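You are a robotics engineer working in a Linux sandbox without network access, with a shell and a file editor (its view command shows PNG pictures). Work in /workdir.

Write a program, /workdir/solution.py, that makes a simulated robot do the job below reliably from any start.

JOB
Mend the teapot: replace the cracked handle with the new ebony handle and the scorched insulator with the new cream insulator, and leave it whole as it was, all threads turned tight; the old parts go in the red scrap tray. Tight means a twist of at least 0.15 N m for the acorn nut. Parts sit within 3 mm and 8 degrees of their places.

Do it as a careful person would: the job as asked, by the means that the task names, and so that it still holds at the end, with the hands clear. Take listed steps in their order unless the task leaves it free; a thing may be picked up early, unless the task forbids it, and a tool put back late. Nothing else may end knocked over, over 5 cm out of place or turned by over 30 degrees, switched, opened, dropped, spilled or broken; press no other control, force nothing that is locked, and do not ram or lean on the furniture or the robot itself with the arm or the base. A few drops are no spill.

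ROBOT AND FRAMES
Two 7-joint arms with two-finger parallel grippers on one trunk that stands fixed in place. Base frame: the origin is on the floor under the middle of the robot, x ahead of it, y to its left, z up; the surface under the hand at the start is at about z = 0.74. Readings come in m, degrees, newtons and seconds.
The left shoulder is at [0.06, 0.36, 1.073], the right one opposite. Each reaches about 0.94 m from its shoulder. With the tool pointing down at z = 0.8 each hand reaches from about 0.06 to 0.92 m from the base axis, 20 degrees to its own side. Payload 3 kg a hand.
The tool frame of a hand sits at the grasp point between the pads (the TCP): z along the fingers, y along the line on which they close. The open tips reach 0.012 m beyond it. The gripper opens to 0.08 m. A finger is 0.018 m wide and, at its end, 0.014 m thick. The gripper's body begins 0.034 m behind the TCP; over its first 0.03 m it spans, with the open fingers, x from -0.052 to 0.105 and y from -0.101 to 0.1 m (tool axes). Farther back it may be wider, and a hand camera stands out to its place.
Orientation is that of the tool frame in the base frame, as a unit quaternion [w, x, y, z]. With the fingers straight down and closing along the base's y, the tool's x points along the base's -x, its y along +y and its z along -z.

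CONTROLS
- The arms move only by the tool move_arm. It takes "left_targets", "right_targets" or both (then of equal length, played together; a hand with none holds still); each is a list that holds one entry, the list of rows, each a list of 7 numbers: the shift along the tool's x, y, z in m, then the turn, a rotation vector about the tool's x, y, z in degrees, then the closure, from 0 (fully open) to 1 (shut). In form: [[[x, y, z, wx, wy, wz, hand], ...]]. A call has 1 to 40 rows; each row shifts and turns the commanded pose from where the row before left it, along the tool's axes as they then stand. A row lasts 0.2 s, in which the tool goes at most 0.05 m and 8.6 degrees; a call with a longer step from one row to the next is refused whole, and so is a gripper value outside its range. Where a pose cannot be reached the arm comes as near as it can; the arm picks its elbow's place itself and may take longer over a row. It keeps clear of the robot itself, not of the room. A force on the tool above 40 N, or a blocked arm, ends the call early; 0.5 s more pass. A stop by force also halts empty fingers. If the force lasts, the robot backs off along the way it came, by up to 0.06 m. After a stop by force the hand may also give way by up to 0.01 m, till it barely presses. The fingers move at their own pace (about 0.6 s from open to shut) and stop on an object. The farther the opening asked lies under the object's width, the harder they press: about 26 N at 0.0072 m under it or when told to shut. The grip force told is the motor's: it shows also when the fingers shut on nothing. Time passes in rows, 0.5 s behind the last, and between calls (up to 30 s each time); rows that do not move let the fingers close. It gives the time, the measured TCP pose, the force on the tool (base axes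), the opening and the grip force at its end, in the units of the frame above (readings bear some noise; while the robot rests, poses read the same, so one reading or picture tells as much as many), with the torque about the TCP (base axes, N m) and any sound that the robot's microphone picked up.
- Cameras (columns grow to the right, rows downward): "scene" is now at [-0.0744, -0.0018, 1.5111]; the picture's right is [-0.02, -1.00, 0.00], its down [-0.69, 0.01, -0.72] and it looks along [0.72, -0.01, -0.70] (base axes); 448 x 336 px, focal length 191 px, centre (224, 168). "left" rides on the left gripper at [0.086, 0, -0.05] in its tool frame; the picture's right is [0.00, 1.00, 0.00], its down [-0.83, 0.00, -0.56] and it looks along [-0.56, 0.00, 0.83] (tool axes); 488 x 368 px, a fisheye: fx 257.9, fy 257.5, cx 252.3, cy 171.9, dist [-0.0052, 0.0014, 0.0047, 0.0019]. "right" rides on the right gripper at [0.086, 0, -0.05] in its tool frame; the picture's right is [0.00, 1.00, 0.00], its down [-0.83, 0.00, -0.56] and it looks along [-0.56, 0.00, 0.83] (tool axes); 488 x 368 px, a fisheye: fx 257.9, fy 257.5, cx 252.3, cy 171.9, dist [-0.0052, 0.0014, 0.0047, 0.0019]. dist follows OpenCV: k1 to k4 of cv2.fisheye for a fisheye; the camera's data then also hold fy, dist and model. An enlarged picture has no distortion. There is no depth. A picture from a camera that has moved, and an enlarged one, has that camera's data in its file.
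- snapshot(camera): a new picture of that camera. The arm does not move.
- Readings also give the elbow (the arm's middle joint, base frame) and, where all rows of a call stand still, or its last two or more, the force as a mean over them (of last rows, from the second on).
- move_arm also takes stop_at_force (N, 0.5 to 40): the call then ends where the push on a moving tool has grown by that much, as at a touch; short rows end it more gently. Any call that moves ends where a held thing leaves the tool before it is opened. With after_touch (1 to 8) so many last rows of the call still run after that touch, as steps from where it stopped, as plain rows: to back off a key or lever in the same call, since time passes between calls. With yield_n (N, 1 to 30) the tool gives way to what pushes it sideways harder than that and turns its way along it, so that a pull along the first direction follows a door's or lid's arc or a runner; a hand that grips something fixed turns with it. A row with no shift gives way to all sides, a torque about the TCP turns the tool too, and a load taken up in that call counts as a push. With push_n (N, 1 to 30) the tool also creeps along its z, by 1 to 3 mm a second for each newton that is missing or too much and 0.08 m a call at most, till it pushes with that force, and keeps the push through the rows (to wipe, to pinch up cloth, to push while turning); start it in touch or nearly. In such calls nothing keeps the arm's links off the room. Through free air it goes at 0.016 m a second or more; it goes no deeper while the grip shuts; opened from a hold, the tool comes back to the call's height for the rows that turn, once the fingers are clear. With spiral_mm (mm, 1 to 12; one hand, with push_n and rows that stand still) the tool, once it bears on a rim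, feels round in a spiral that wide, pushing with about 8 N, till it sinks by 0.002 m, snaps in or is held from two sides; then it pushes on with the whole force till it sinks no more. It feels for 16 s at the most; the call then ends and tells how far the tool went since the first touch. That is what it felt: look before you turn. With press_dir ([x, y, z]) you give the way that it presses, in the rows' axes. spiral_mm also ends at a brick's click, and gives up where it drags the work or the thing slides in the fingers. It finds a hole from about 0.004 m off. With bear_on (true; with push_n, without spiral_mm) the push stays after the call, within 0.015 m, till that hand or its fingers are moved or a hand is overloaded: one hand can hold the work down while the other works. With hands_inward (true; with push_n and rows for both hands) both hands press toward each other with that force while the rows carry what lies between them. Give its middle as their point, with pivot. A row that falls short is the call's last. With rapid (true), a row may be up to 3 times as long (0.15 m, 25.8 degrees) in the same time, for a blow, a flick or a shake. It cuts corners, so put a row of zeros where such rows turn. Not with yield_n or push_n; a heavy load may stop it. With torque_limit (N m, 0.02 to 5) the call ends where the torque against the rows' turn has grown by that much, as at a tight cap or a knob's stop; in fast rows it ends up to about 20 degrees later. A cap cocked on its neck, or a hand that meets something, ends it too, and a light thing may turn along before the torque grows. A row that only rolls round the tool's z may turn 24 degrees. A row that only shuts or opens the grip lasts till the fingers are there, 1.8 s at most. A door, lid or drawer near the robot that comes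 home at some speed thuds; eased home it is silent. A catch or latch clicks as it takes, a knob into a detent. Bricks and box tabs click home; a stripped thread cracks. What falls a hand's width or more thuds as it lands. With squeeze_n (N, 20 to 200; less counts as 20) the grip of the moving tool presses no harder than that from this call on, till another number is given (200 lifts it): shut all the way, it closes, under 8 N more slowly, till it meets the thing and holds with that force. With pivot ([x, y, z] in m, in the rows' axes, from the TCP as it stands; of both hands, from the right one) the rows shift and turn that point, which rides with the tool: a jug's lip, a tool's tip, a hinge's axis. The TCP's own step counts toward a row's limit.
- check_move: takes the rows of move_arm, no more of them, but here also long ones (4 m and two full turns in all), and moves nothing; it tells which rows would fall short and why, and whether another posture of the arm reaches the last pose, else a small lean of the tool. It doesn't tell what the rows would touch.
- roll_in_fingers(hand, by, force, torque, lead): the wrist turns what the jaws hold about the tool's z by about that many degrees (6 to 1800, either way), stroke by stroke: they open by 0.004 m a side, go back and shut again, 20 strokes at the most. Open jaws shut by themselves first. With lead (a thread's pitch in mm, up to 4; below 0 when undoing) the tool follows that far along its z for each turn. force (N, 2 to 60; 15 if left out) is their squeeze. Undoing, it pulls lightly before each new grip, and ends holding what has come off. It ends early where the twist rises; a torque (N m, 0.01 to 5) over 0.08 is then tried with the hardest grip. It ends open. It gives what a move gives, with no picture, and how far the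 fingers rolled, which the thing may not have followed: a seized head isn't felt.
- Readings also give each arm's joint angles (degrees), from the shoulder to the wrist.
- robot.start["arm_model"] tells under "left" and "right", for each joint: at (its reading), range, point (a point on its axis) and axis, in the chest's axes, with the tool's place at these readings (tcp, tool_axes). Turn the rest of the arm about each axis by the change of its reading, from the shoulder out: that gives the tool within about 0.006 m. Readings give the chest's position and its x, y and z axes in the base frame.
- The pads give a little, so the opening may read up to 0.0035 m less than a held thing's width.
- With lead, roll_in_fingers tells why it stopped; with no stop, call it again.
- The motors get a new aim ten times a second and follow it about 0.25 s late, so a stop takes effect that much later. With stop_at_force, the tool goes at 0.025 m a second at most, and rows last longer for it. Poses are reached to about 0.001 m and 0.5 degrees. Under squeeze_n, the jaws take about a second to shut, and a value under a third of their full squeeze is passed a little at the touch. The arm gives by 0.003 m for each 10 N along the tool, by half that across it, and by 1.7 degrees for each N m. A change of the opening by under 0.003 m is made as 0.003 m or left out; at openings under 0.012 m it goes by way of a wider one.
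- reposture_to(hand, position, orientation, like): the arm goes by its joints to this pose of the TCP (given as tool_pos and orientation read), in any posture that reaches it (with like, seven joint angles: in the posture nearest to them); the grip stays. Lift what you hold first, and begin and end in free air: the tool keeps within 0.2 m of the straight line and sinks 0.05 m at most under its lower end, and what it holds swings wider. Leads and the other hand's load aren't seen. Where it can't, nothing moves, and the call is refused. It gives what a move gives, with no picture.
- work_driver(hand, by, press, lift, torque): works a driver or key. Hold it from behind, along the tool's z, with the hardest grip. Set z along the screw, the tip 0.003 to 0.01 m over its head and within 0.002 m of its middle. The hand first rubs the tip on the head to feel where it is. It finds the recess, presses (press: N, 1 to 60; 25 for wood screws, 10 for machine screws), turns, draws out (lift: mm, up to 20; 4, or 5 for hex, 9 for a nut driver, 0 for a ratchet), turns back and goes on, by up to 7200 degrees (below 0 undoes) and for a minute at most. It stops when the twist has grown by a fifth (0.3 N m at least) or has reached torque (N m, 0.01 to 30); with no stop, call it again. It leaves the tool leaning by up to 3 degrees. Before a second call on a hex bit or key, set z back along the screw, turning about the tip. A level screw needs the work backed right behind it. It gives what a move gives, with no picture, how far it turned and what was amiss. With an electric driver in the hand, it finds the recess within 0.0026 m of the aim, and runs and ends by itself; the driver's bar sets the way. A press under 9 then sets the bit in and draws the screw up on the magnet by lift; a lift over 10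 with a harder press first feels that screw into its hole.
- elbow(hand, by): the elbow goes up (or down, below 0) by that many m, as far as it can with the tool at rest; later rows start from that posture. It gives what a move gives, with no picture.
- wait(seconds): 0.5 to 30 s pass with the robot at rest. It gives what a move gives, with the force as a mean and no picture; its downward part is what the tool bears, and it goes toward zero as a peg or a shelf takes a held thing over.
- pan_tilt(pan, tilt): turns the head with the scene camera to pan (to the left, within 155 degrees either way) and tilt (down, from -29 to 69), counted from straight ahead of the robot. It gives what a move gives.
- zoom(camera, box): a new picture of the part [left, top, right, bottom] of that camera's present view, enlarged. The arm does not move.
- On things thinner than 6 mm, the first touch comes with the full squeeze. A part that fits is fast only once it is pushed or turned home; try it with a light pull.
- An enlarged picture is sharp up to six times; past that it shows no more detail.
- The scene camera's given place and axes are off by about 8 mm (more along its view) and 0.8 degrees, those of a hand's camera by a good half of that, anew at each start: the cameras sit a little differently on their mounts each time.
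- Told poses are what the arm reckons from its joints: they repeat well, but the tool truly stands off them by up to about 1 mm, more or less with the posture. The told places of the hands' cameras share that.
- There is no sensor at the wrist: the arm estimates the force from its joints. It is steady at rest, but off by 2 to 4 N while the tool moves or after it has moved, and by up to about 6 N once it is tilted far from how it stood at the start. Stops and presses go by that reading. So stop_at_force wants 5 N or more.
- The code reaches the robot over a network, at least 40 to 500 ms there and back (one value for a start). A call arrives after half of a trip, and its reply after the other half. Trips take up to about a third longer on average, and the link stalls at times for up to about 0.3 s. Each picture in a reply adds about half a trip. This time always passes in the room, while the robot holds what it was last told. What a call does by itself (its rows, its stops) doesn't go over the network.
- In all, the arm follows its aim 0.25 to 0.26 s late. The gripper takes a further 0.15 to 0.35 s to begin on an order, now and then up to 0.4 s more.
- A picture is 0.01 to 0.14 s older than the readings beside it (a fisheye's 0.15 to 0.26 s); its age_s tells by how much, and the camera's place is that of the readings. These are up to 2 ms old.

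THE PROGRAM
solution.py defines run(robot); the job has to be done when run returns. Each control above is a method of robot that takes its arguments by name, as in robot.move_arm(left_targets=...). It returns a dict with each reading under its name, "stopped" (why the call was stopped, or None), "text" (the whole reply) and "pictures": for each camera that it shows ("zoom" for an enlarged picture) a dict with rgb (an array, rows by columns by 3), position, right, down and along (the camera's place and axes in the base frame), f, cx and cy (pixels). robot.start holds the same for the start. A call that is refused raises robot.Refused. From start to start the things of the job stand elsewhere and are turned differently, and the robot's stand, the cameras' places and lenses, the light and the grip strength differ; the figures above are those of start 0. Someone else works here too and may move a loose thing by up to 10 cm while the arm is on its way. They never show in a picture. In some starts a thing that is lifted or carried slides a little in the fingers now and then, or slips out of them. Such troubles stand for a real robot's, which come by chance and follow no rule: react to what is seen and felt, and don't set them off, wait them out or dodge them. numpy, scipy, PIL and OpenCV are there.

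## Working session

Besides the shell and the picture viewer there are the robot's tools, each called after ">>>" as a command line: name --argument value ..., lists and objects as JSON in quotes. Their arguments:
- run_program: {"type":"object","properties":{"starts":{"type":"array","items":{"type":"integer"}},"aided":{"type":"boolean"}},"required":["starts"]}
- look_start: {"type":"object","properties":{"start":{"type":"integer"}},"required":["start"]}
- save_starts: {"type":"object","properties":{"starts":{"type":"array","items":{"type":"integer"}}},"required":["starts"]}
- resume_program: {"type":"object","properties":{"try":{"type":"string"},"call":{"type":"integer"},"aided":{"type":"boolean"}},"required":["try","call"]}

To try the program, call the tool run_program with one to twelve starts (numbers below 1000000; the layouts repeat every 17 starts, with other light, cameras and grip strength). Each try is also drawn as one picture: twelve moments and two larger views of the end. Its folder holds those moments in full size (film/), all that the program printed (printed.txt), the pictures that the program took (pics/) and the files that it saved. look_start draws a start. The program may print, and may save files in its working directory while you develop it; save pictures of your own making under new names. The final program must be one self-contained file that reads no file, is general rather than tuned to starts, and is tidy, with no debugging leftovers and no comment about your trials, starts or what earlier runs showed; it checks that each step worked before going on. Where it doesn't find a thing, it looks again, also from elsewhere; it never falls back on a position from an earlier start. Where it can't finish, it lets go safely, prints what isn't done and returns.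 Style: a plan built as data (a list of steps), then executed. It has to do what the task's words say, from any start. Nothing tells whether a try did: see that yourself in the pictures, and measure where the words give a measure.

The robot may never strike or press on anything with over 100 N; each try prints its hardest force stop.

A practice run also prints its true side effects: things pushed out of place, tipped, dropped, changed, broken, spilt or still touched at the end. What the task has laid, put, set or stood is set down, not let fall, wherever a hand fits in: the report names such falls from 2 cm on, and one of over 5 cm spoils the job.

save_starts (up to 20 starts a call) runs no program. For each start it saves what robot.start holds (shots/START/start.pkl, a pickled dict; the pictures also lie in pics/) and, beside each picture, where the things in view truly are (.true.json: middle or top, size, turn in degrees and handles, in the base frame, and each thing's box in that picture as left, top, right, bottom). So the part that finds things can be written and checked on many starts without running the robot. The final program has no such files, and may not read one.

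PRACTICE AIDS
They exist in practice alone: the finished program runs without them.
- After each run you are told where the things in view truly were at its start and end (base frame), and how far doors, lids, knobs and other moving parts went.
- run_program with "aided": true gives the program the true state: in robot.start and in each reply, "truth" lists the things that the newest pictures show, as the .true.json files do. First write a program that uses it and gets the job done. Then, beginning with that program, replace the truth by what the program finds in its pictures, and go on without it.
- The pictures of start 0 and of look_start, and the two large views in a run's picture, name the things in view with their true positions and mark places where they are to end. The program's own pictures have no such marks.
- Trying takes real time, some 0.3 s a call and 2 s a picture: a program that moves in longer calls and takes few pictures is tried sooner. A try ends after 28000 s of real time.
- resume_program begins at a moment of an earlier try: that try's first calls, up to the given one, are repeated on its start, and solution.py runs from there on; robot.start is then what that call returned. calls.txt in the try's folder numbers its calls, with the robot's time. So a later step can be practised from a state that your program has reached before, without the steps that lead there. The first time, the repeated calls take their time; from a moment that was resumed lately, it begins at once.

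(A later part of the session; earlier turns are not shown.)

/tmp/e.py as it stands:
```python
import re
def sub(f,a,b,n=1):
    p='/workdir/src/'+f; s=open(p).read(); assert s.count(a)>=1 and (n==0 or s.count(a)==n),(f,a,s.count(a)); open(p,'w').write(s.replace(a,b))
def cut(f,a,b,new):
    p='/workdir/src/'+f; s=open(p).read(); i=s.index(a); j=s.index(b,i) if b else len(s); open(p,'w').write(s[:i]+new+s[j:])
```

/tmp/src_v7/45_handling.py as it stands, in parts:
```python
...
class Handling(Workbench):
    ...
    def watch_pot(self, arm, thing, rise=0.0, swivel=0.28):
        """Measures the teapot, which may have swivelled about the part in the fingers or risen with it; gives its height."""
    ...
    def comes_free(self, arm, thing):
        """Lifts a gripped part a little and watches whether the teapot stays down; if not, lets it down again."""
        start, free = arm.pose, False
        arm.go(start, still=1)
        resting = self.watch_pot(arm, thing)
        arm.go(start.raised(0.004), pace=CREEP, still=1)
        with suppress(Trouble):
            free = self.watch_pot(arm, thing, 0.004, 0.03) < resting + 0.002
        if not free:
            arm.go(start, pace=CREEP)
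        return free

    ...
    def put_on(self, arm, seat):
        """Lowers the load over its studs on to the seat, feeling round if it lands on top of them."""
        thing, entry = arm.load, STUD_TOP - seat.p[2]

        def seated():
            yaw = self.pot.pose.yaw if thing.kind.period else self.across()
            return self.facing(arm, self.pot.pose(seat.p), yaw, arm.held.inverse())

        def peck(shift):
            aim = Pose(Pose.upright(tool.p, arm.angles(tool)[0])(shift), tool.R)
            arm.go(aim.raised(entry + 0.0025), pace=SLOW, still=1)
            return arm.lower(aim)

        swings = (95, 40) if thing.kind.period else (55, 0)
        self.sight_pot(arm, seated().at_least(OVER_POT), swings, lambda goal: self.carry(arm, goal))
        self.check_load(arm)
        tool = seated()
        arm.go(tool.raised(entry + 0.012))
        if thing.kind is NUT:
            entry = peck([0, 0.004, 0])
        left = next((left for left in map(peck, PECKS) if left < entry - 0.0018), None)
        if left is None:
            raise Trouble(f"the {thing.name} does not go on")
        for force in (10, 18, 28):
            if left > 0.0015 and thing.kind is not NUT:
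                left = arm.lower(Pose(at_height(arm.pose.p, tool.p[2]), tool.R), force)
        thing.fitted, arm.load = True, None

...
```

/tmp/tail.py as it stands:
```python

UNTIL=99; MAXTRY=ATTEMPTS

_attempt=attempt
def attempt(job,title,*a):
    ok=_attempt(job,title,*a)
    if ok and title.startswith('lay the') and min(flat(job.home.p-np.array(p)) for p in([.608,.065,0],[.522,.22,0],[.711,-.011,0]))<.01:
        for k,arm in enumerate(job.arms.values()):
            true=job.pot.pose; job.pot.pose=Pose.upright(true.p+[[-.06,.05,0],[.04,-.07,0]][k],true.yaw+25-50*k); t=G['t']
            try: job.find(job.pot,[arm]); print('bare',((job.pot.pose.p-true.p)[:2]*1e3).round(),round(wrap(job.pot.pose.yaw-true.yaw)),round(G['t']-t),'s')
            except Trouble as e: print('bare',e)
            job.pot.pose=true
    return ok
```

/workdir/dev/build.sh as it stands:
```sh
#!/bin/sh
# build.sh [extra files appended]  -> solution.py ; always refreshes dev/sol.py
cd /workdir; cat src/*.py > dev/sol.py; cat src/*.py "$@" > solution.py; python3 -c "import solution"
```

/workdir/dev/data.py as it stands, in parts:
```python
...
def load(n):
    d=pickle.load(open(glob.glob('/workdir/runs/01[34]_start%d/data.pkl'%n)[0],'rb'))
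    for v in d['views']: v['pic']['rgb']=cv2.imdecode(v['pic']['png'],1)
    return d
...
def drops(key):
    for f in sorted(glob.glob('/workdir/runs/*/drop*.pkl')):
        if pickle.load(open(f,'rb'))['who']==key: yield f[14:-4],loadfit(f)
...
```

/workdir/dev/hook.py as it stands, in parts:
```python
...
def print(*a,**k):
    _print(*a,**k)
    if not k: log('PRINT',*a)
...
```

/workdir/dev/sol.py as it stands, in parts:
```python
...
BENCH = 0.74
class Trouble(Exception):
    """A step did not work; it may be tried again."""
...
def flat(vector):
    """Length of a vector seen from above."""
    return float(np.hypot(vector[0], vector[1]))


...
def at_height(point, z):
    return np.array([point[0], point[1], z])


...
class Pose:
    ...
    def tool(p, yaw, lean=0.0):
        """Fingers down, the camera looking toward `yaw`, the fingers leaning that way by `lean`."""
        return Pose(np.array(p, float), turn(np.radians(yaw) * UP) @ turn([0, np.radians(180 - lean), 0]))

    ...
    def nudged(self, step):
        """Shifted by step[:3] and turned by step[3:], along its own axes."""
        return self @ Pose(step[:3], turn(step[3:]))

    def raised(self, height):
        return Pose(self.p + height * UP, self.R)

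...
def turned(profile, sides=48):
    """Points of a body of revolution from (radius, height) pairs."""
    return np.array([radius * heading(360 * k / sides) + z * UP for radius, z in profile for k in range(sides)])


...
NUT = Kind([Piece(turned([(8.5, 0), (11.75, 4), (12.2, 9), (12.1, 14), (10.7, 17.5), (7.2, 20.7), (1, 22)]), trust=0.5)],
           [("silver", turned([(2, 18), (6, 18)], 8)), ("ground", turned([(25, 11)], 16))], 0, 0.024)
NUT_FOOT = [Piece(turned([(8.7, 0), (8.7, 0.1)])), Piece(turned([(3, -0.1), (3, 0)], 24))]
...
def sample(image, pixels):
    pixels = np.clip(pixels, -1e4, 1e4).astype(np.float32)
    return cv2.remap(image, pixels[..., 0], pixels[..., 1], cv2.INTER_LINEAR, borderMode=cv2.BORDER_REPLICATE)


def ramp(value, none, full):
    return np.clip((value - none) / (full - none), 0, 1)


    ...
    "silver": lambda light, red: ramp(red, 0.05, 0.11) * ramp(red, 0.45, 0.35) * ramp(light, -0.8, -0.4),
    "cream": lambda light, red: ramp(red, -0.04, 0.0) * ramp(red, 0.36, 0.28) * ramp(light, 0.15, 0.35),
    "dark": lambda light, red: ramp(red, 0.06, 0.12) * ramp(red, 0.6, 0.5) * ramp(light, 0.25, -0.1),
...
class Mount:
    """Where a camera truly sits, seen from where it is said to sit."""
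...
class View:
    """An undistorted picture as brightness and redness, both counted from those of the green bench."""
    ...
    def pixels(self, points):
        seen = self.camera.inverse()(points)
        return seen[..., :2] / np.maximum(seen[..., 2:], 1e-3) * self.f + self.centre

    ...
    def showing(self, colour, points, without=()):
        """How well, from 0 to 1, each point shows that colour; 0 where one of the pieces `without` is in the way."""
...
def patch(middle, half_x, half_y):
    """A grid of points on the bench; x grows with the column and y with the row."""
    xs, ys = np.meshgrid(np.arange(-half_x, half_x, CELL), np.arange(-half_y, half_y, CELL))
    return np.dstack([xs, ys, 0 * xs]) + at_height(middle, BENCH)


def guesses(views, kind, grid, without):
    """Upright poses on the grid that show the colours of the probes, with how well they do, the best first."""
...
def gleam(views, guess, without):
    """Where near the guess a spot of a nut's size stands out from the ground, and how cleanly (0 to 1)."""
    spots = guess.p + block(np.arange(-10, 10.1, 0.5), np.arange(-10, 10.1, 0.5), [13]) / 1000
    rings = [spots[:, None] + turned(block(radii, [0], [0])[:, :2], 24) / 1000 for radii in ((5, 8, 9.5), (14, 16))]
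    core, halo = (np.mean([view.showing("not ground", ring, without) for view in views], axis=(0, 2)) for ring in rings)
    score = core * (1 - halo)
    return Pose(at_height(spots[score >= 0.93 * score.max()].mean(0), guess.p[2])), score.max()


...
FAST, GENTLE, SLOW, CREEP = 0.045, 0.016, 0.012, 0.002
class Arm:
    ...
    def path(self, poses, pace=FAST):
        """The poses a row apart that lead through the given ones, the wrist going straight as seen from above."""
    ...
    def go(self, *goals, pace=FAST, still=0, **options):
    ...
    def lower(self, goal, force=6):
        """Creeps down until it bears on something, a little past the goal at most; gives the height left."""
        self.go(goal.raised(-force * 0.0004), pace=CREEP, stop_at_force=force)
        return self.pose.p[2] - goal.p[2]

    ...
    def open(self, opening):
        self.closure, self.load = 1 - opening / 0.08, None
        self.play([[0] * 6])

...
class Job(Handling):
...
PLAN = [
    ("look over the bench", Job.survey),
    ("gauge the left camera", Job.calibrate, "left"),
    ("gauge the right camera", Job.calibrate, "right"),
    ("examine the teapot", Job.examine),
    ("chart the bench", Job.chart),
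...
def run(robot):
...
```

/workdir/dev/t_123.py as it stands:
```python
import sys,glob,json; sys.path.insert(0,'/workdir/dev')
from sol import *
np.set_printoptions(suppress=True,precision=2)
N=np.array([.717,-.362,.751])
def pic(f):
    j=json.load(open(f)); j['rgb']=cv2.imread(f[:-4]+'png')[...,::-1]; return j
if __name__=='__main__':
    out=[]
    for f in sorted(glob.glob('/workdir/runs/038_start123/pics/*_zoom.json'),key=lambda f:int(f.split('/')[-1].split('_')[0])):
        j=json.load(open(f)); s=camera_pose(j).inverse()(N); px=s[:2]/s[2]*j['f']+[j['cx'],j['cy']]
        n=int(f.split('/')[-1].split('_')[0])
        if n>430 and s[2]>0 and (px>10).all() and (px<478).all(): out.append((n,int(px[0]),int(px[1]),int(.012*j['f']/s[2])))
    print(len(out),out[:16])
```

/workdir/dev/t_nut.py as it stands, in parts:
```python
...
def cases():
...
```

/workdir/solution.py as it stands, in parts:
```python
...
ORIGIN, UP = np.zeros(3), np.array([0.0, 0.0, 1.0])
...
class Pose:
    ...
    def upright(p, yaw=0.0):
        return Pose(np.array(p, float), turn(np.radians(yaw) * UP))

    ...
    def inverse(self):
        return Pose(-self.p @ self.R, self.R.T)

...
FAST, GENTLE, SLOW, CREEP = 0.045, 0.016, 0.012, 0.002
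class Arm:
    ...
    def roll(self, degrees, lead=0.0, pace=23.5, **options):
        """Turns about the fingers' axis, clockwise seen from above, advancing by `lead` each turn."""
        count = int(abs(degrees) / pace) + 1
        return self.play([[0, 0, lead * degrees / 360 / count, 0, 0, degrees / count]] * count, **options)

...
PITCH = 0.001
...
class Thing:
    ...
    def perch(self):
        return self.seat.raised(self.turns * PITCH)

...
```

View /tmp/m.jpg

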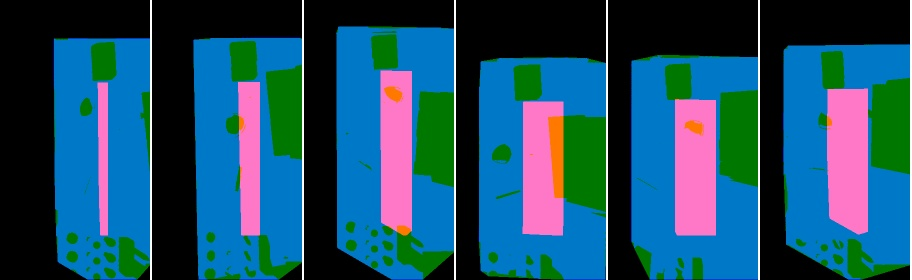

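```bash
cd /workdir && cat > /tmp/c.py <<'EOF'
import sys; sys.path.insert(0,'/workdir/dev')
from t_123 import *
rows=[]
for n in (476,480,516,522,528,681):
    j=pic(f'/workdir/runs/038_start123/pics/{n}_zoom.json'); v=View(j,Mount())
    g=np.dstack([*np.meshgrid(np.arange(-.05,.05,.0006),np.arange(-.05,.05,.0006)),np.zeros((167,167))])+N
    px=v.pixels(g); im=sample(np.ascontiguousarray(j['rgb'][...,::-1]),px)
    r=cv2.applyColorMap((sample(v.red,px).clip(0,.7)/.7*255).astype(np.uint8),cv2.COLORMAP_JET)
    rows.append(np.vstack([im,r]))
    line=N+np.array([(-.035,y,-.011) for y in np.arange(-.06,.03,.006)])
    p=v.pixels(line)[None]; print(n,'red',sample(v.red,p)[0],'\n  light',sample(v.light,p)[0]) if n in(476,528) else 0
cv2.imwrite('/tmp/m.jpg',np.hstack(rows))
EOF
python /tmp/c.py; cat dev/t_nut.py | head -30; cat dev/t_fall.py | head -40
```

```text
476 red [0.22 0.23 0.22 0.36 0.36 0.33 0.42 0.38 0.35 0.35 0.32 0.01 0.   0.
 0.  ] 
  light [ 0.57  0.58  0.58  0.43  0.43  0.53 -0.56 -0.84  0.45  0.46  0.44 -0.
  0.    0.01  0.01]
528 red [0.22 0.22 0.22 0.36 0.35 0.32 0.42 0.2  0.34 0.34 0.28 0.03 0.01 0.02
 0.01] 
  light [ 0.54  0.54  0.54  0.38  0.43  0.53 -0.7  -0.01  0.48  0.48  0.45  0.06
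  0.05  0.05  0.06]
import sys; sys.path.insert(0,'/workdir/dev')
from data import *; from sol import *
def cases():
    for f,d in drops('acorn'): yield f,d['views'][1:],np.array(d['t']['centre']),d['t']['tilt'],d['t']['yaw']
    false={'024_start19/insp065':(.675,.6267),'024_start19/insp074':(.5984,.2339),'024_start19/insp079':(.5974,.3042)}
    for f in sorted(glob.glob('/workdir/runs/*/insp*.pkl')):
        if 'nut' not in pickle.load(open(f,'rb'))['who']: continue
        d=loadfit(f); k=f[14:-4]; V=d['views']
        if k in false: yield k,V,np.array([*false[k],.751]),-1,0; continue
        T=[t for v in V for t in v.truth if 'acorn' in t['name'] and t['centre'][2]<.8 and v.holds(v.pixels(np.array(t['centre'])),30)]
        if T: yield k,V,np.array(T[0]['centre']),T[0]['tilt'],T[0]['yaw']
        else: print('no truth',k)
def blob(views,guess,z=.013):
    shifts=block(np.arange(-10,10.1,.5),np.arange(-10,10.1,.5),[0])[:,None]/1000+at_height(guess,BENCH+z)
    core,halo=(turned(pr,24)/1000 for pr in ([(5,0),(8,0),(9.5,0)],[(14,0),(16,0)]))
    a=np.mean([v.showing('silver',shifts+core).mean(1) for v in views],0); b=np.mean([v.showing('ground',shifts+halo).mean(1) for v in views],0)
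    s=a*b; w=(s>.93*s.max())*1.
    return (shifts[:,0]*w[:,None]).sum(0)/w.sum(),s.max(),a[s.argmax()],b[s.argmax()]
if __name__=='__main__':
  for k,V,c,tilt,yaw in cases():
    p,s,a,b=blob(V,c+[.004,-.003,0]); g=Pose.upright(at_height(p,BENCH)); poses=[Pose.upright(g.p,y) for y in range(0,360,5)]
    o=''
    for t in (48,70,90):
        st=np.mean([fluting(v,[e@NUT.lying(t) for e in poses]) for v in V],0); o+=' | %d: %.2f %4d'%(t,st.max(),wrap(poses[st.argmax()].yaw-yaw-180))
    foot=placed(NUT_FOOT,NUT.lying(139)); P,q=max((settle(V,foot,e,[.003,.003,.002,0,0,.26]) for e in poses[::6]),key=lambda f:f[1])
    print('%-22s tilt %3d err %-12s s %.2f (%.2f %.2f)'%(k,tilt,((p-c)[:2]*1e3).round(1),s,a,b),o,'| foot %.2f %4d'%(q,wrap(P.yaw-yaw-180)))
import sys,time; sys.path.insert(0,'/workdir/dev')
from t_spot import *
for key,name in (('acorn','left nut'),('cream','new insulator'),('ebony','ebony handle')):
  for f,d in drops(key):
    J=Job(FR(0)); th=J.things[name]; th.fallen=True; c=np.array(d['t']['centre']); t=time.time()
    v=d['views'][0]; inview=v.holds(v.pixels(c),10)
    pot=[x for x in v.truth if x['name']=='cracked handle']
    if pot: J.pot.pose=Pose.upright(at_height(pot[0]['centre'],BENCH),pot[0]['yaw']+180)
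    r=J.spot(th,[v],patch(d['at'],.2,.2)); out='%s %s tilt %3d yaw %4d inview %d spot %s %.1fs'%(f[4:],key,d['t']['tilt'],d['t']['yaw'],inview,r and ((th.pose.p-c)[:2]*1e3).round(0),time.time()-t)
    if not r or flat(th.pose.p-c)>.02: th.pose=Pose.upright(at_height(c+[.003,.003,0],BENCH),d['t']['yaw'])
    V=d['views'][1:]; t=time.time()
    pose,q,tilt=best_lie(V,th.kind,th.pose,th.kind.tilts)
    P,tilt=lie_of(V,th.kind,th.pose,[]); col,pts=th.kind.probes[0]; out=out[:30]+str(bool(P))+str([round(float(v.showing(col,pose(pts/1000)[None]).mean()),2) for v in V])
    print(out,'| lie',tilt,'%.2f'%q,((pose.p-c)[:2]*1e3).round(1),'yaw %d %.1fs'%(pose.yaw,time.time()-t))
```

View /tmp/m.jpg

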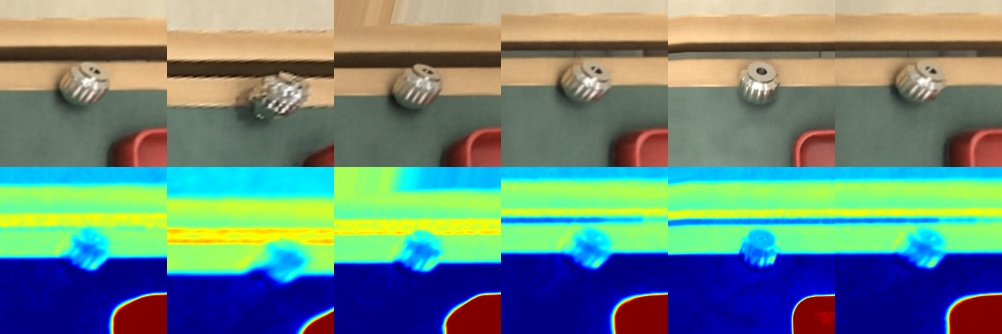

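```bash
cd /workdir && cat > /tmp/ed1.py <<'EOF'
from e import *
sub('20_vision.py','''    "cream": lambda''','''    "pale": lambda light, red: ramp(red, 0.05, 0.11) * ramp(red, 0.32, 0.27),
    "not pale": lambda light, red: ramp(red, 0.14, 0.08) + ramp(red, 0.27, 0.32),
    "cream": lambda''')
sub('20_vision.py','''    """Where near the guess a spot of a nut's size stands out from the ground, and how cleanly (0 to 1)."""
''','''    """Where near the guess a spot of a nut's size stands out from mat, tray or wooden rim, and how cleanly (0 to 1)."""
''')
sub('20_vision.py','''    core, halo = (np.mean([view.showing("not ground", ring, without) for view in views], axis=(0, 2)) for ring in rings)
    score = core * (1 - halo)
''','''
    def contrast(colour):
        core, halo = (np.mean([view.showing(colour, ring, without) for view in views], axis=(0, 2)) for ring in rings)
        return core * (1 - halo)

    score = max(contrast("not ground"), contrast("pale"), key=np.max)
''')
sub('10_shapes.py','''[("silver", turned([(2, 18), (6, 18)], 8)), ("ground", turned([(25, 11)], 16))]''','''[("pale", turned([(2, 18), (6, 18)], 8)), ("not pale", turned([(25, 11)], 16))]''')
EOF
cp dev/sol.py dev/sol_v7.py; PYTHONPATH=dev python /tmp/ed1.py && dev/build.sh && cat > dev/t_rim.py <<'EOF'
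import sys; sys.path.insert(0,'/workdir/dev')
from t_123 import *
import sol, sol_v7
F=sorted(glob.glob('/workdir/runs/038_start123/pics/*_zoom.json'),key=lambda f:int(f.split('/')[-1].split('_')[0]))
for f in F:
    n=int(f.split('/')[-1].split('_')[0])
    if not 470<n<620: continue
    j=pic(f); o=[]
    for m in (sol_v7,sol):
        v=m.View(j,m.Mount()); c=v.camera; ray=c.R@np.r_[(v.size/2-v.centre)/v.f,1]; at=c.p+ray*(BENCH-c.p[2])/ray[2]
        G=m.guesses([v],m.NUT,m.patch(at,.2,.2) if c.p[2]<1.3 else m.BENCH_GRID,[])
        o.append([(*(int(x) for x in g.p[:2]*1e3),round(s,2),round(float(m.gleam([v],g,[])[1]),2)) for s,g in G])
    o=[[x for x in l if x[3]>.58 or flat(np.array(x[:2])/1e3-N[:2])<.03] for l in o]
    if any(o): print(n,*o)
EOF
python dev/t_rim.py
```

```text
476 [] [(542, -360, 0.99, 0.76), (717, -363, 0.97, 0.88)]
480 [(742, 64, 0.86, 0.66)] [(730, -352, 0.98, 0.85), (747, -215, 0.86, 0.69), (742, 64, 0.86, 0.66)]
481 [(742, 64, 0.86, 0.68)] [(742, 64, 0.87, 0.69)]
491 [] [(815, 780, 0.85, 0.82)]
494 [(892, 786, 0.57, 0.6), (992, 761, 0.55, 0.75)] [(989, 759, 0.56, 0.75)]
497 [(915, 786, 0.62, 0.64)] []
500 [(910, 775, 0.66, 0.75)] []
503 [(724, 769, 0.6, 0.73)] [(724, 769, 0.6, 0.73)]
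512 [(692, 24, 0.83, 0.76)] [(692, 24, 0.83, 0.76)]
516 [] [(713, -358, 0.96, 0.84), (546, -328, 0.8, 0.74)]
519 [] [(518, -207, 0.8, 0.85)]
522 [] [(717, -365, 0.92, 0.86), (542, -372, 0.81, 0.7)]
528 [(817, -298, 0.82, 0.62)] [(720, -365, 0.92, 0.87)]
531 [(397, -362, 0.76, 0.67), (429, -317, 0.69, 0.67)] [(429, -319, 0.81, 0.68), (397, -359, 0.79, 0.7)]
534 [(415, -326, 0.53, 0.65)] [(417, -329, 0.8, 0.66)]
538 [(398, -359, 0.82, 0.63), (373, -394, 0.81, 0.69)] [(396, -359, 0.88, 0.63), (373, -394, 0.81, 0.69)]
541 [(444, -397, 0.45, 0.94)] [(444, -397, 0.45, 0.94)]
544 [(448, -391, 0.44, 0.87)] [(448, -394, 0.42, 0.87)]
547 [(431, -289, 0.68, 0.65)] [(434, -287, 0.8, 0.68), (464, -267, 0.46, 0.68)]
550 [(424, -332, 0.87, 0.66)] [(421, -332, 0.87, 0.66)]
559 [(820, -185, 0.81, 0.62)] []
562 [] [(517, -246, 0.71, 0.69)]
567 [(691, 30, 0.86, 0.72)] [(691, 30, 0.86, 0.72)]
570 [(665, 11, 0.56, 0.73)] [(665, 11, 0.56, 0.73)]
573 [] [(439, -23, 0.84, 0.61)]
585 [] [(789, 615, 0.83, 0.62)]
588 [] [(813, 631, 0.79, 0.8)]
591 [] [(512, 614, 0.75, 0.66)]
597 [] [(815, 780, 0.81, 0.85)]
605 [(362, -359, 0.8, 0.69), (387, -314, 0.74, 0.63)] [(392, -319, 0.84, 0.65), (369, -364, 0.82, 0.7)]
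611 [(361, -392, 0.73, 0.69), (386, -349, 0.57, 0.61)] [(391, -359, 0.89, 0.61), (361, -392, 0.83, 0.69)]
```

```bash
cd /workdir && cat > /tmp/d.py <<'EOF'
import sys; sys.path.insert(0,'/workdir/dev')
from t_123 import *
rows=[]
for n,x,y in ((491,815,780),(588,813,631),(591,512,614),(503,724,769),(519,518,-207),(476,542,-360),(541,444,-397),(512,692,24)):
    j=pic(f'/workdir/runs/038_start123/pics/{n}_zoom.json'); v=View(j,Mount())
    g=np.dstack([*np.meshgrid(np.arange(120)*.0007-.042,np.arange(120)*.0007-.042),np.zeros((120,120))])+[x/1e3,y/1e3,.753]
    px=v.pixels(g); im=sample(np.ascontiguousarray(j['rgb'][...,::-1]),px)
    r=cv2.applyColorMap((sample(v.red,px).clip(0,.7)/.7*255).astype(np.uint8),cv2.COLORMAP_JET)
    rows.append(np.vstack([im,r]))
cv2.imwrite('/tmp/m.jpg',np.hstack(rows))
EOF
python /tmp/d.py
```

```text
(no output)
```

View /tmp/m.jpg

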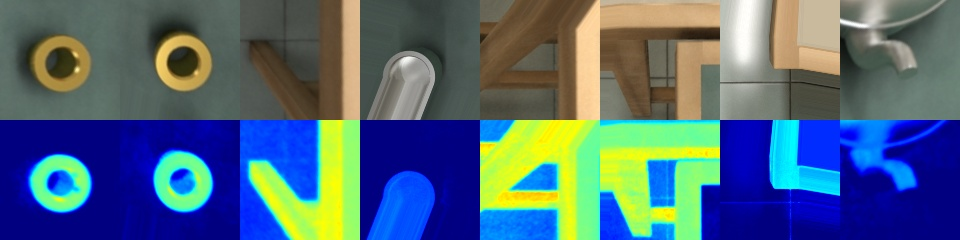

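```bash
cd /workdir && PYTHONPATH=dev python - <<'EOF'
from e import *
sub('20_vision.py','''ramp(red, 0.05, 0.11) * ramp(red, 0.32, 0.27),''','''ramp(red, 0.05, 0.11) * ramp(red, 0.32, 0.27) * ramp(light, -0.4, -0.05),''')
EOF
dev/build.sh; python dev/t_rim.py | sed 's/^\([0-9]*\) \[[^]]*\]/\1/' | grep -v "\[\]" | tr '\n' ' '; cat > dev/t_rim2.py <<'EOF'
import sys; sys.path.insert(0,'/workdir/dev')
from t_nut import *
import sol, sol_v7
print()
for k,V,c,tilt,yaw in cases():
    o=[]
    for m in (sol_v7,sol):
        sc=[max([s for s,g in m.guesses([v],m.NUT,m.patch(c,.06,.06),[]) if flat(g.p-c)<.012],default=0) for v in V]
        p,s=m.gleam(V,Pose(at_height(c+[.004,-.003,0],BENCH)),[]); o.append('%.2f %.2f %.0f'%(min(sc),s,flat(p.p-c)*1e3))
    print(k[-18:].replace('start',''),tilt,*o,sep='|')
for f,d in drops('acorn'):
    c=np.array(d['t']['centre']); v=d['views'][0]
    print([[(i,round(s,2)) for i,(s,g) in enumerate(m.guesses([v],m.NUT,m.patch(d['at'],.2,.2),[])) if flat(g.p-c)<.012] for m in (sol_v7,sol)],end=' ')
EOF
python dev/t_rim2.py
```

```text
476 [(717, -363, 0.97, 0.89), (539, -360, 0.87, 0.7)] 480 [(730, -352, 0.98, 0.84), (742, 64, 0.84, 0.66)] 481 [(745, 64, 0.84, 0.68)] 482 [(770, 744, 0.97, 0.67), (770, 822, 0.96, 0.65), (770, 667, 0.95, 0.62)] 494 [(992, 761, 0.53, 0.75)] 503 [(724, 769, 0.6, 0.73)] 512 [(692, 24, 0.83, 0.76)] 516 [(713, -358, 0.96, 0.84)] 522 [(714, -365, 0.9, 0.88)] 528 [(720, -365, 0.83, 0.82)] 538 [(368, -389, 0.42, 0.69)] 541 [(444, -399, 0.42, 0.98)] 544 [(448, -394, 0.41, 0.9)] 550 [(424, -322, 0.83, 0.66)] 567 [(691, 30, 0.84, 0.72)] 570 [(665, 11, 0.54, 0.73)] 
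020_10/drop01|0|0.89 0.97 0|0.89 0.97 0
020_10/drop02|139|0.87 0.87 2|0.87 0.87 2
020_10/drop03|139|0.74 0.88 2|0.74 0.88 2
020_10/drop04|0|0.90 0.98 0|0.90 0.98 0
020_10/drop05|139|0.74 0.88 0|0.72 0.88 0
020_10/drop06|48|0.91 0.88 1|0.91 0.88 1
020_10/drop07|139|0.89 0.91 3|0.88 0.91 3
020_7/drop01|0|0.93 0.99 1|0.92 0.99 1
020_7/drop02|139|0.83 0.86 1|0.83 0.86 1
020_8/drop01|0|0.94 0.99 1|0.94 0.99 1
020_8/drop02|0|0.96 0.98 1|0.96 0.99 1
023_7/insp087|0|0.98 0.98 1|0.97 0.98 1
023_7/insp100|0|0.98 0.99 1|0.98 0.99 1
023_7/insp109|0|0.99 1.00 1|0.98 1.00 1
24_18/insp027|0|0.99 1.00 0|0.99 1.00 0
24_18/insp033|0|0.99 1.00 1|0.99 1.00 1
24_18/insp040|90|0.98 0.97 3|0.98 0.97 3
24_18/insp048|90|0.99 0.98 3|0.99 0.98 3
24_18/insp053|90|0.98 0.97 3|0.98 0.97 3
24_18/insp058|90|0.98 0.98 3|0.98 0.98 3
24_19/insp035|90|0.95 0.91 2|0.95 0.91 2
24_19/insp045|139|0.96 0.95 2|0.95 0.95 2
24_19/insp050|139|0.96 0.95 2|0.95 0.95 2
24_19/insp055|0|0.99 0.99 1|0.99 0.99 1
24_19/insp065|-1|1.00 0.39 6|1.00 0.39 6
24_19/insp070|0|0.98 1.00 1|0.98 1.00 1
24_19/insp074|-1|0.96 0.49 5|0.96 0.49 5
24_19/insp079|-1|0.00 0.57 3|0.00 0.57 3
24_27/insp026|0|0.98 0.99 0|0.98 0.99 0
25_27/insp028|180|1.00 1.00 0|1.00 1.00 0
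26_19/insp027|0|0.99 1.00 0|0.99 1.00 0
26_19/insp038|139|0.95 0.97 2|0.91 0.97 2
no truth 026_start19/insp043
26_19/insp052|0|0.99 0.99 0|0.98 0.99 0
26_19/insp059|139|0.90 0.89 3|0.89 0.89 3
26_19/insp064|93|0.99 0.89 2|0.99 0.89 2
26_19/insp069|93|0.97 0.90 3|0.97 0.90 3
26_19/insp074|0|0.99 0.98 2|0.99 0.98 2
31_40/insp068|0|0.95 1.00 1|0.94 1.00 1
6_115/insp077|0|0.99 0.99 1|0.99 0.99 1
[[(0, 0.97)], [(0, 0.97)]] [[(0, 0.99)], [(0, 0.94)]] [[(0, 0.92)], [(0, 0.9)]] [[(0, 0.98)], [(0, 0.98)]] [[(2, 0.79)], [(2, 0.76)]] [[(0, 0.99)], [(0, 0.99)]] [[(0, 1.0)], [(0, 0.96)]] [[(0, 0.97)], [(0, 0.97)]] [[], []] [[(0, 1.0)], [(0, 0.99)]] [[(0, 0.99)], [(0, 0.99)]] 
```

```bash
cd /workdir; cat dev/mk.py; cat dev/hook.py | cut -c1-250
```

```text
#!/usr/bin/env python3
# mk.py [until=N] [tries=N] [state=runs/x/stateNN.pkl] [extra=file]
import sys,subprocess,pickle,base64,zlib
a=dict(x.split('=') for x in sys.argv[1:]); t='\nUNTIL=%s; MAXTRY=%s\n'%(a.get('until',99),a.get('tries','ATTEMPTS'))
if 'state' in a:
    raw=open(a['state'],'rb').read(); t+='STATE=%r\n'%base64.b64encode(zlib.compress(raw)); print('call',pickle.loads(raw)['call'])
if 'extra' in a: t+=open(a['extra']).read()
open('/tmp/tail.py','w').write(t); subprocess.run('dev/build.sh dev/hook.py /tmp/tail.py; rm -f log.txt',shell=True,cwd='/workdir')


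# ================= dev hook
import pickle,time,base64,traceback,sys
np.set_printoptions(suppress=True,linewidth=200,precision=4)
STATE=None; UNTIL=99; MAXTRY=4
LOG=open('log.txt','w'); G={'n':0,'t':0,'v':0,'truth':[]}
def log(*a): print('%3d %5.0f'%(G['n'],G['t']),*a,file=LOG,flush=True)
class Proxy:
    def __init__(s,r): s._r=r; s.start=r.start; s.Refused=r.Refused
    def __getattr__(s,k):
        def f(**kw):
            G['n']+=1; d=getattr(s._r,k)(**kw); G['t']=d.get('t',G['t']); G['d']=d
            if d.get('pictures'): G['pic']=list(d['pictures'].values())[0]; G['truth']=d.get('truth') or []
            if k=='reposture_to': log('REPOSTURE',kw['hand'],d[kw['hand']+'_joint angles'])
            if k=='move_arm':
                a='left' if 'left_targets' in kw else 'right'; w,x,y,z=d[a+'_orientation']; R=Rotation.from_quat([x,y,z,w]).as_matrix()
                who=[f.name for f in traceback.extract_stack()[-6:-2] if f.name not in('attempt','run','wrapped')]
                skip=('tool_pos','orientation','ft_force','_torque','opening','gripper_force','joint angles','elbow','chest','head pan','t: ','mean force')
                log(' ',a[0].upper(),'/'.join(who[-2:]),(np.array(d[a+'_tool_pos'])*1e3).round(1),'y%.0f'%wrap(bearing(R[:,1])-90),'o%.1f'%(d[a+'_opening']*1e3),'F',np.array(d[a+'_ft_force']),'Tz',d[a+'_torque'][2],'q%d,%d,%d,%d,%d,%d,%d'%tuple(d[a+'
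            return d
        return f
_vi=View.__init__
def vi(s,picture,*a,**k):
    _vi(s,picture,*a,**k); s.rgb=picture['rgb']; G['v']+=1; s.id=G['v']; G.get('last',[]).append(s); s.truth=G['truth']; s.pic={k:v for k,v in picture.items() if k!='rgb'}
View.__init__=vi
def pp(P): return '%s yaw %.1f'%((P.p*1e3).round(1),P.yaw)
def pk(S): return [(p.points,p.faces,p.tone,p.trust) for p in S]
_refine=refine
def refine(views,shape,pose,spread,*a,**k):
    P,q=_refine(views,shape,pose,spread,*a,**k); who=[f.name for f in traceback.extract_stack()[:-1] if f.name not in('settle','<listcomp>','<genexpr>','<lambda>')][-1]
    if who not in('spot','best_lie','nut_lie') and not(who=='calibrate' and len(views)==1):
        log('FIT',who,[v.id for v in views],pp(P),'q%.2f'%q)
        pickle.dump(dict(who=who,shape=pk(shape),pose=(P.p,P.R),prior=G.get('prior'),q=q,views=[dict(png=cv2.imencode('.png',v.rgb)[1],pic=v.pic,told=(v.told.p,v.told.R),err=(v.mount.error.p,v.mount.error.R),blockers=pk(v.blockers),truth=v.truth) for
        T=['%s %d,%d,%d %d/%d'%(t['name'][:5],*[round(c*1e3) for c in t['centre']],t['yaw'],t['tilt']) for t in views[-1].truth if 'centre' in t and any(n in t['name'] for n in('nut','handle','insul')) and flat(np.array(t['centre'])-P.p)<.08]
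        if T: log('   T','; '.join(T))
    return P,q
_settle=settle
def settle(views,shape,pose,*a,**k):
    G['prior']=(pose.p,pose.R); return _settle(views,shape,pose,*a,**k)
_spot=Job.spot
def jspot(s,thing,views,*a):
    r=_spot(s,thing,views,*a); log('SPOT',thing.name,[v.id for v in views],r and pp(thing.pose))
    pickle.dump(dict(who=thing.name,views=[dict(png=cv2.imencode('.png',v.rgb)[1],pic=v.pic,told=(v.told.p,v.told.R),err=(v.mount.error.p,v.mount.error.R),blockers=pk(v.blockers),truth=v.truth) for v in views]),open('spot%03d.pkl'%views[-1].id,'wb'))
    return r
Job.spot=jspot
_insp=Job.inspect
def jinsp(s,thing):
    G['last']=[]; r=_insp(s,thing); V=G.pop('last'); log('INSPECT',r,thing.name,[v.id for v in V],pp(thing.pose),'tilt',thing.tilt); log('   T',tt(G['truth']))
    pickle.dump(dict(who=thing.name,views=[vd(v) for v in V]),open('insp%03d.pkl'%V[-1].id,'wb')); return r
Job.inspect=jinsp
def vd(v): return dict(png=cv2.imencode('.png',v.rgb)[1],pic=v.pic,told=(v.told.p,v.told.R),err=(v.mount.error.p,v.mount.error.R),blockers=pk(v.blockers),truth=v.truth)
def told(name,fmt):
    old=getattr(Job,name)
    def wrapped(s,*a,**k):
        r=old(s,*a,**k); log(name.upper(),fmt(r)); return r
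    setattr(Job,name,wrapped)
told('gap_under',lambda r:r and round(r*1e3,1)); told('comes_free',str); told('work_place',pp)
told('best_grip',lambda g:g and '%s awk %.0f %s sq %s'%(g.arm.side,g.awkwardness,g.arm.angles(g.tool).round(),g.square))
_print=print
def print(*a,**k):
    _print(*a,**k)
    if not k: log('PRINT',*a)
def enc(v):
    if isinstance(v,Pose): return ('P',v.p,v.R)
    if isinstance(v,Mount): return ('M',enc(v.error),v.doubt)
    if isinstance(v,Thing): return ('T',v.name)
    if isinstance(v,dict): return {k:enc(x) for k,x in v.items() if k not in('robot','other','arms','things','portraits','panorama','rgb','kind')}
    return v
def dec(v,job):
    if isinstance(v,tuple) and isinstance(v[0],str): return Pose(*v[1:]) if v[0]=='P' else Mount(dec(v[1],job),v[2]) if v[0]=='M' else job.things[v[1]]
    if isinstance(v,dict): return {k:dec(x,job) for k,x in v.items()}
    return v
def run(robot):
    global ATTEMPTS
    ATTEMPTS=MAXTRY; t0=time.time(); robot=Proxy(robot); first=0
    if STATE:
        import zlib; S=pickle.loads(zlib.decompress(base64.b64decode(STATE))); now=robot.wait(seconds=.5)
        robot.start=dict(now,pictures={k:dict(a['lens'],rgb=np.zeros((368,488,3))) for k,a in S['arms'].items()})
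    job=Job(robot)
    if STATE:
        first=S['next']; job.__dict__.update(dec(S['job'],job))
        for k,a in S['arms'].items(): a.pop('lens'); job.arms[k].__dict__.update(dec(a,job)); job.arms[k].note(now)
        for k,a in S['things'].items(): job.things[k].__dict__.update(dec(a,job))
    if 'experiment' in globals(): return experiment(job)
    for i,step in list(enumerate(PLAN))[first:UNTIL]:
        log('=====',i,step[0]); ok=attempt(job,*step)
        if not ok: print('FAILED',i,step[0]); break
        pickle.dump(dict(next=i+1,call=G['n'],job=enc(job.__dict__),arms={k:enc(a.__dict__) for k,a in job.arms.items()},things={k:enc(a.__dict__) for k,a in job.things.items()}),open('state%02d.pkl'%(i+1),'wb'))
    print('wall %.0f cpu %.0f'%(time.time()-t0,time.process_time()))
_bo=Job.back_off
def bo(s):
    log('TROUBLE')
    for c in('left','right'):
        s.robot.snapshot(camera=c); cv2.imwrite('trouble%03d.jpg'%G['n'],G['pic']['rgb'][...,::-1]); log('   T',tt(G['truth']))
    _bo(s)
def tt(T): return '; '.join('%s %d,%d,%d %d/%d'%(t['name'][:5],*[round(c*1e3) for c in t['centre']],t['yaw'],t['tilt']) for t in T if 'centre' in t and any(n in t['name'] for n in('nut','handle','insul')))
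Job.back_off=bo
```

```bash
cd /workdir && PYTHONPATH=dev python - <<'EOF'
from e import *
sub('45_handling.py','''        arm.go(start.raised(0.004), pace=CREEP, still=1)
        with suppress(Trouble):
            free = self.watch_pot(arm, thing, 0.004, 0.03) < resting + 0.002''','''        arm.go(start.raised(0.007), pace=CREEP, still=1)
        with suppress(Trouble):
            free = self.watch_pot(arm, thing, 0.006, 0.03) < resting + 0.002''')
sub('45_handling.py','''            return arm.lower(aim)

''','''            return arm.lower(aim)

        def caught():
            return thing.kind is NUT and not self.comes_free(arm, thing)

''')
sub('45_handling.py','''            entry = peck([0, 0.004, 0])
        left = next((left for left in map(peck, PECKS) if left < entry - 0.0018), None)
        if left is None:
            raise Trouble(f"the {thing.name} does not go on")
        for force in (10, 18, 28):
            if left > 0.0015 and thing.kind is not NUT:
                left = arm.lower(''','''            entry = peck(BESIDE_HOLE)
        if not (caught() or any(peck(shift) < entry - 0.0018 or caught() for shift in PECKS)):
            raise Trouble(f"the {thing.name} does not go on")
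        for force in (10, 18, 28):
            if arm.pose.p[2] > tool.p[2] + 0.0015 and thing.kind is not NUT:
                arm.lower(''')
sub('45_handling.py','''        """Lowers the load over its studs on to the seat, feeling round if it lands on top of them."""''',
'''        """Lowers the load over its studs on to the seat, feeling round if it lands on top of them.

        A nut sinks so little before its thread catches that the top of the stud is felt first.
        """''')
sub('45_handling.py','''PECKS = ''','''BESIDE_HOLE = (0, 0.007, 0)
PECKS = ''')
EOF
dev/build.sh; cat > dev/replay.py <<'EOF'
# replay.py run -> state pickle after the first five steps, computed from a clean run's pictures
import sys,pickle; sys.path.insert(0,'/workdir/dev')
from t_123 import *
class Replay:
    class Refused(Exception): pass
    def __init__(s,run):
        P=f'/workdir/runs/{run}/pics/'; s.F=sorted(glob.glob(P+'*_zoom.json'),key=lambda f:int(f.split('/')[-1].split('_')[0]))
        n=int(run.split('start')[1]); s.start=pickle.load(open(f'/workdir/shots/{n}/start.pkl','rb')); s.d=dict(s.start,stopped=None)
    def pan_tilt(s,**k): pass
    def snapshot(s,**k): return s.start
    def zoom(s,**k): return dict(pictures=dict(zoom=pic(s.F.pop(0))))
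    def move_arm(s,**kw):
        a='left' if 'left_targets' in kw else 'right'; P=s.job.arms[a].pose
        for r in kw[a+'_targets'][0]: P=P.nudged(np.r_[r[:3],np.radians(r[3:6])])
        x,y,z,w=Rotation.from_matrix(P.R).as_quat(); s.d.update({a+'_tool_pos':P.p,a+'_orientation':[w,x,y,z],a+'_opening':.08*(1-r[6])}); return s.d
def enc(v):
    if isinstance(v,Pose): return ('P',v.p,v.R)
    if isinstance(v,Mount): return ('M',enc(v.error),v.doubt)
    if isinstance(v,Thing): return ('T',v.name)
    if isinstance(v,dict): return {k:enc(x) for k,x in v.items() if k not in('robot','other','arms','things','portraits','panorama','rgb','kind')}
    return v
r=Replay(sys.argv[1]); job=r.job=Job(r)
for step in PLAN[:8]: step[1](job,*step[2:])
print(job.pot.pose.p*1e3,job.pot.pose.yaw,job.tray.pose.p*1e3,[a.mount.error.p*1e3 for a in job.arms.values()])
pickle.dump(dict(next=8,call=0,job=enc(job.__dict__),arms={k:enc(a.__dict__) for k,a in job.arms.items()},things={k:enc(a.__dict__) for k,a in job.things.items()}),open(f'/workdir/runs/{sys.argv[1]}/state08.pkl','wb'))
EOF
```

```text
(no output)
```

>>> save_starts --starts '[121,123]'

```text
shots/121: start.pkl, pics/000_scene.true.json, pics/000_right.true.json, pics/000_left.true.json
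shots/123: start.pkl, pics/000_scene.true.json, pics/000_right.true.json, pics/000_left.true.json
```

```bash
cd /workdir && python dev/replay.py 038_start121 2>&1 | tail -3; python dev/replay.py 038_start123 2>&1 | tail -3; cat > dev/x_catch.py <<'EOF'

def experiment(job):
    T=job.things; arm=job.arms['left']; nut=T['left nut']
    for n in('cracked handle','scorched insulator','left nut','right nut'): T[n].fitted=False
    for n in('ebony handle','new insulator'): T[n].fitted=True
    job.pot.pose=Pose.upright((.628,.095,.74),90); nut.turns=6
    arm.load,arm.closure,arm.held=nut,1.0,Pose.tool(NUT.grip_height*UP,0).inverse()
    def truth():
        job.robot.snapshot(camera='left'); return {t['name'][:5]:t for t in G['truth'] if 'centre' in t and t['centre'][2]>.8}
    def tell(*a):
        t=truth(); print(*a,'z%.1f'%(arm.pose.p[2]*1e3),[(k,t[k]['centre'],t[k]['tilt']) for k in('ebony','acorn') if k in t])
    start=arm.pose
    for lift in(.004,.007,.01):
        arm.go(start,still=1); z0=job.watch_pot(arm,nut); arm.go(start.raised(lift),pace=CREEP,still=1)
        try: tell('lift',lift,'rise %.1f'%((job.watch_pot(arm,nut,.006,.03)-z0)*1e3))
        except Trouble as e: tell('lift',lift,e)
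        arm.go(start,pace=CREEP)
    def free():
        for k in range(10):
            if job.comes_free(arm,nut): return k
            arm.roll(-10,PITCH)
        raise Trouble('stuck')
    tell('freed after',free())
    for dy in (9,7,6,5,4,3,-7,-5,-4,-3):
        arm.go(Pose.tool(at_height(arm.pose.p,.925),0),still=1); job.pot.pose=Pose.upright(at_height(truth()['ebony']['centre'],.74),job.pot.pose.yaw)
        tool=Pose.tool(job.pot.pose(nut.perch.p)+[0,dy/1e3,NUT.grip_height],0)
        arm.go(tool.raised(.0055),pace=SLOW,still=1); left=arm.lower(tool); tell('dy',dy,'left %.1f'%(left*1e3)); print('   freed after',free())
EOF
python dev/mk.py state=runs/038_start121/state08.pkl extra=dev/x_catch.py
```

```text
[704.18  70.15 740.  ] 77.98221328274987 [ 750.   -239.61  740.  ] [array([ -1.5 ,   2.91, -10.81]), array([ 2.28,  1.5 , -2.31])]
[711.26  -9.39 740.  ] 37.27109392394651 [ 800.62 -238.2   740.  ] [array([-1.35,  2.  , -6.47]), array([ 2.62,  1.23, -8.29])]
call 0
```

>>> resume_program --try "038_start121" --call 320 --aided true

```text
start 121: the program ran to its end; ended at 714 s after 120 calls; force stops 0; side effects: pot nut0 is still touched; picture: runs/041_start121/film.png
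truly, at the start (base frame, m): silver teapot middle [0.71, 0.094, 0.822], turned -101.0 degrees; cream insulator middle [0.79, -0.059, 0.745], turned -45.0 degrees; cream insulator middle [0.696, 0.026, 0.873], turned -101.0 degrees; ebony handle middle [0.726, 0.339, 0.748], turned 100.0 degrees; acorn nut middle [0.714, 0.112, 0.906], turned -101.0 degrees; acorn nut middle [0.696, 0.026, 0.906], turned -101.0 degrees; cracked handle middle [0.705, 0.069, 0.887], turned -101.0 degrees; scorched insulator middle [0.714, 0.112, 0.873], turned -101.0 degrees; pot scrap top [0.75, -0.24, 0.744], turned -93.0 degrees
truly, at the end (base frame, m): silver teapot middle [0.629, 0.123, 0.822], turned -89.0 degrees; cream insulator middle [0.63, 0.141, 0.873], turned -68.0 degrees; cream insulator middle [0.63, 0.054, 0.873], turned -83.0 degrees; ebony handle middle [0.629, 0.097, 0.887], turned 90.0 degrees; acorn nut middle [0.63, 0.14, 0.919], turned 72.0 degrees; acorn nut middle [0.679, -0.068, 0.751], turned 44.0 degrees; cracked handle middle [0.766, -0.242, 0.752], turned -93.0 degrees; scorched insulator middle [0.724, -0.27, 0.749], turned -93.0 degrees; pot scrap top [0.75, -0.24, 0.744], turned -93.0 degrees; teapot leaflet middle [0.98, 0.01, 0.873], turned -96.0 degrees; red scrap tray middle [0.75, -0.24, 0.752], turned -93.0 degrees
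lift 0.004 rise 0.6 z918.2 [('ebony', [0.629, 0.096, 0.888], 1), ('acorn', [0.628, 0.139, 0.914], 1)]
lift 0.007 rise 0.5 z920.1 [('ebony', [0.627, 0.096, 0.889], 2), ('acorn', [0.627, 0.139, 0.916], 2)]
lift 0.01 rise 0.4 z920.9 [('ebony', [0.627, 0.096, 0.889], 3), ('acorn', [0.627, 0.138, 0.916], 3)]
freed after 1 z926.1 [('ebony', [0.631, 0.099, 0.887], 0), ('acorn', [0.627, 0.142, 0.921], 2)]
dy 9 left 5.0 z920.5 [('ebony', [0.631, 0.099, 0.887], 0), ('acorn', [0.629, 0.152, 0.915], 1)]
   freed after 0
dy 7 left 4.9 z920.4 [('ebony', [0.631, 0.099, 0.887], 0), ('acorn', [0.63, 0.15, 0.915], 1)]
   freed after 0
dy 6 left 5.0 z920.5 [('ebony', [0.631, 0.099, 0.887], 0), ('acorn', [0.63, 0.149, 0.915], 1)]
   freed after 0
dy 5 left 5.3 z920.8 [('ebony', [0.631, 0.099, 0.887], 0), ('acorn', [0.63, 0.148, 0.915], 1)]
   freed after 0
dy 4 left 5.1 z920.6 [('ebony', [0.631, 0.099, 0.887], 0), ('acorn', [0.629, 0.147, 0.915], 1)]
   freed after 0
dy 3 left 4.9 z920.4 [('ebony', [0.631, 0.099, 0.887], 0), ('acorn', [0.63, 0.146, 0.915], 1)]
   freed after 0
dy -7 left 4.7 z920.2 [('ebony', [0.631, 0.099, 0.887], 0), ('acorn', [0.63, 0.137, 0.915], 1)]
   freed after 0
dy -5 left 5.1 z920.6 [('ebony', [0.631, 0.099, 0.887], 0), ('acorn', [0.63, 0.138, 0.915], 2)]
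   freed after 0
dy -4 left 4.6 z920.1 [('ebony', [0.631, 0.099, 0.887], 0), ('acorn', [0.63, 0.139, 0.915], 2)]
   freed after 0
dy -3 left 2.1 z917.6 [('ebony', [0.629, 0.096, 0.887], 0), ('acorn', [0.629, 0.141, 0.912], 0)]
   freed after 0
```

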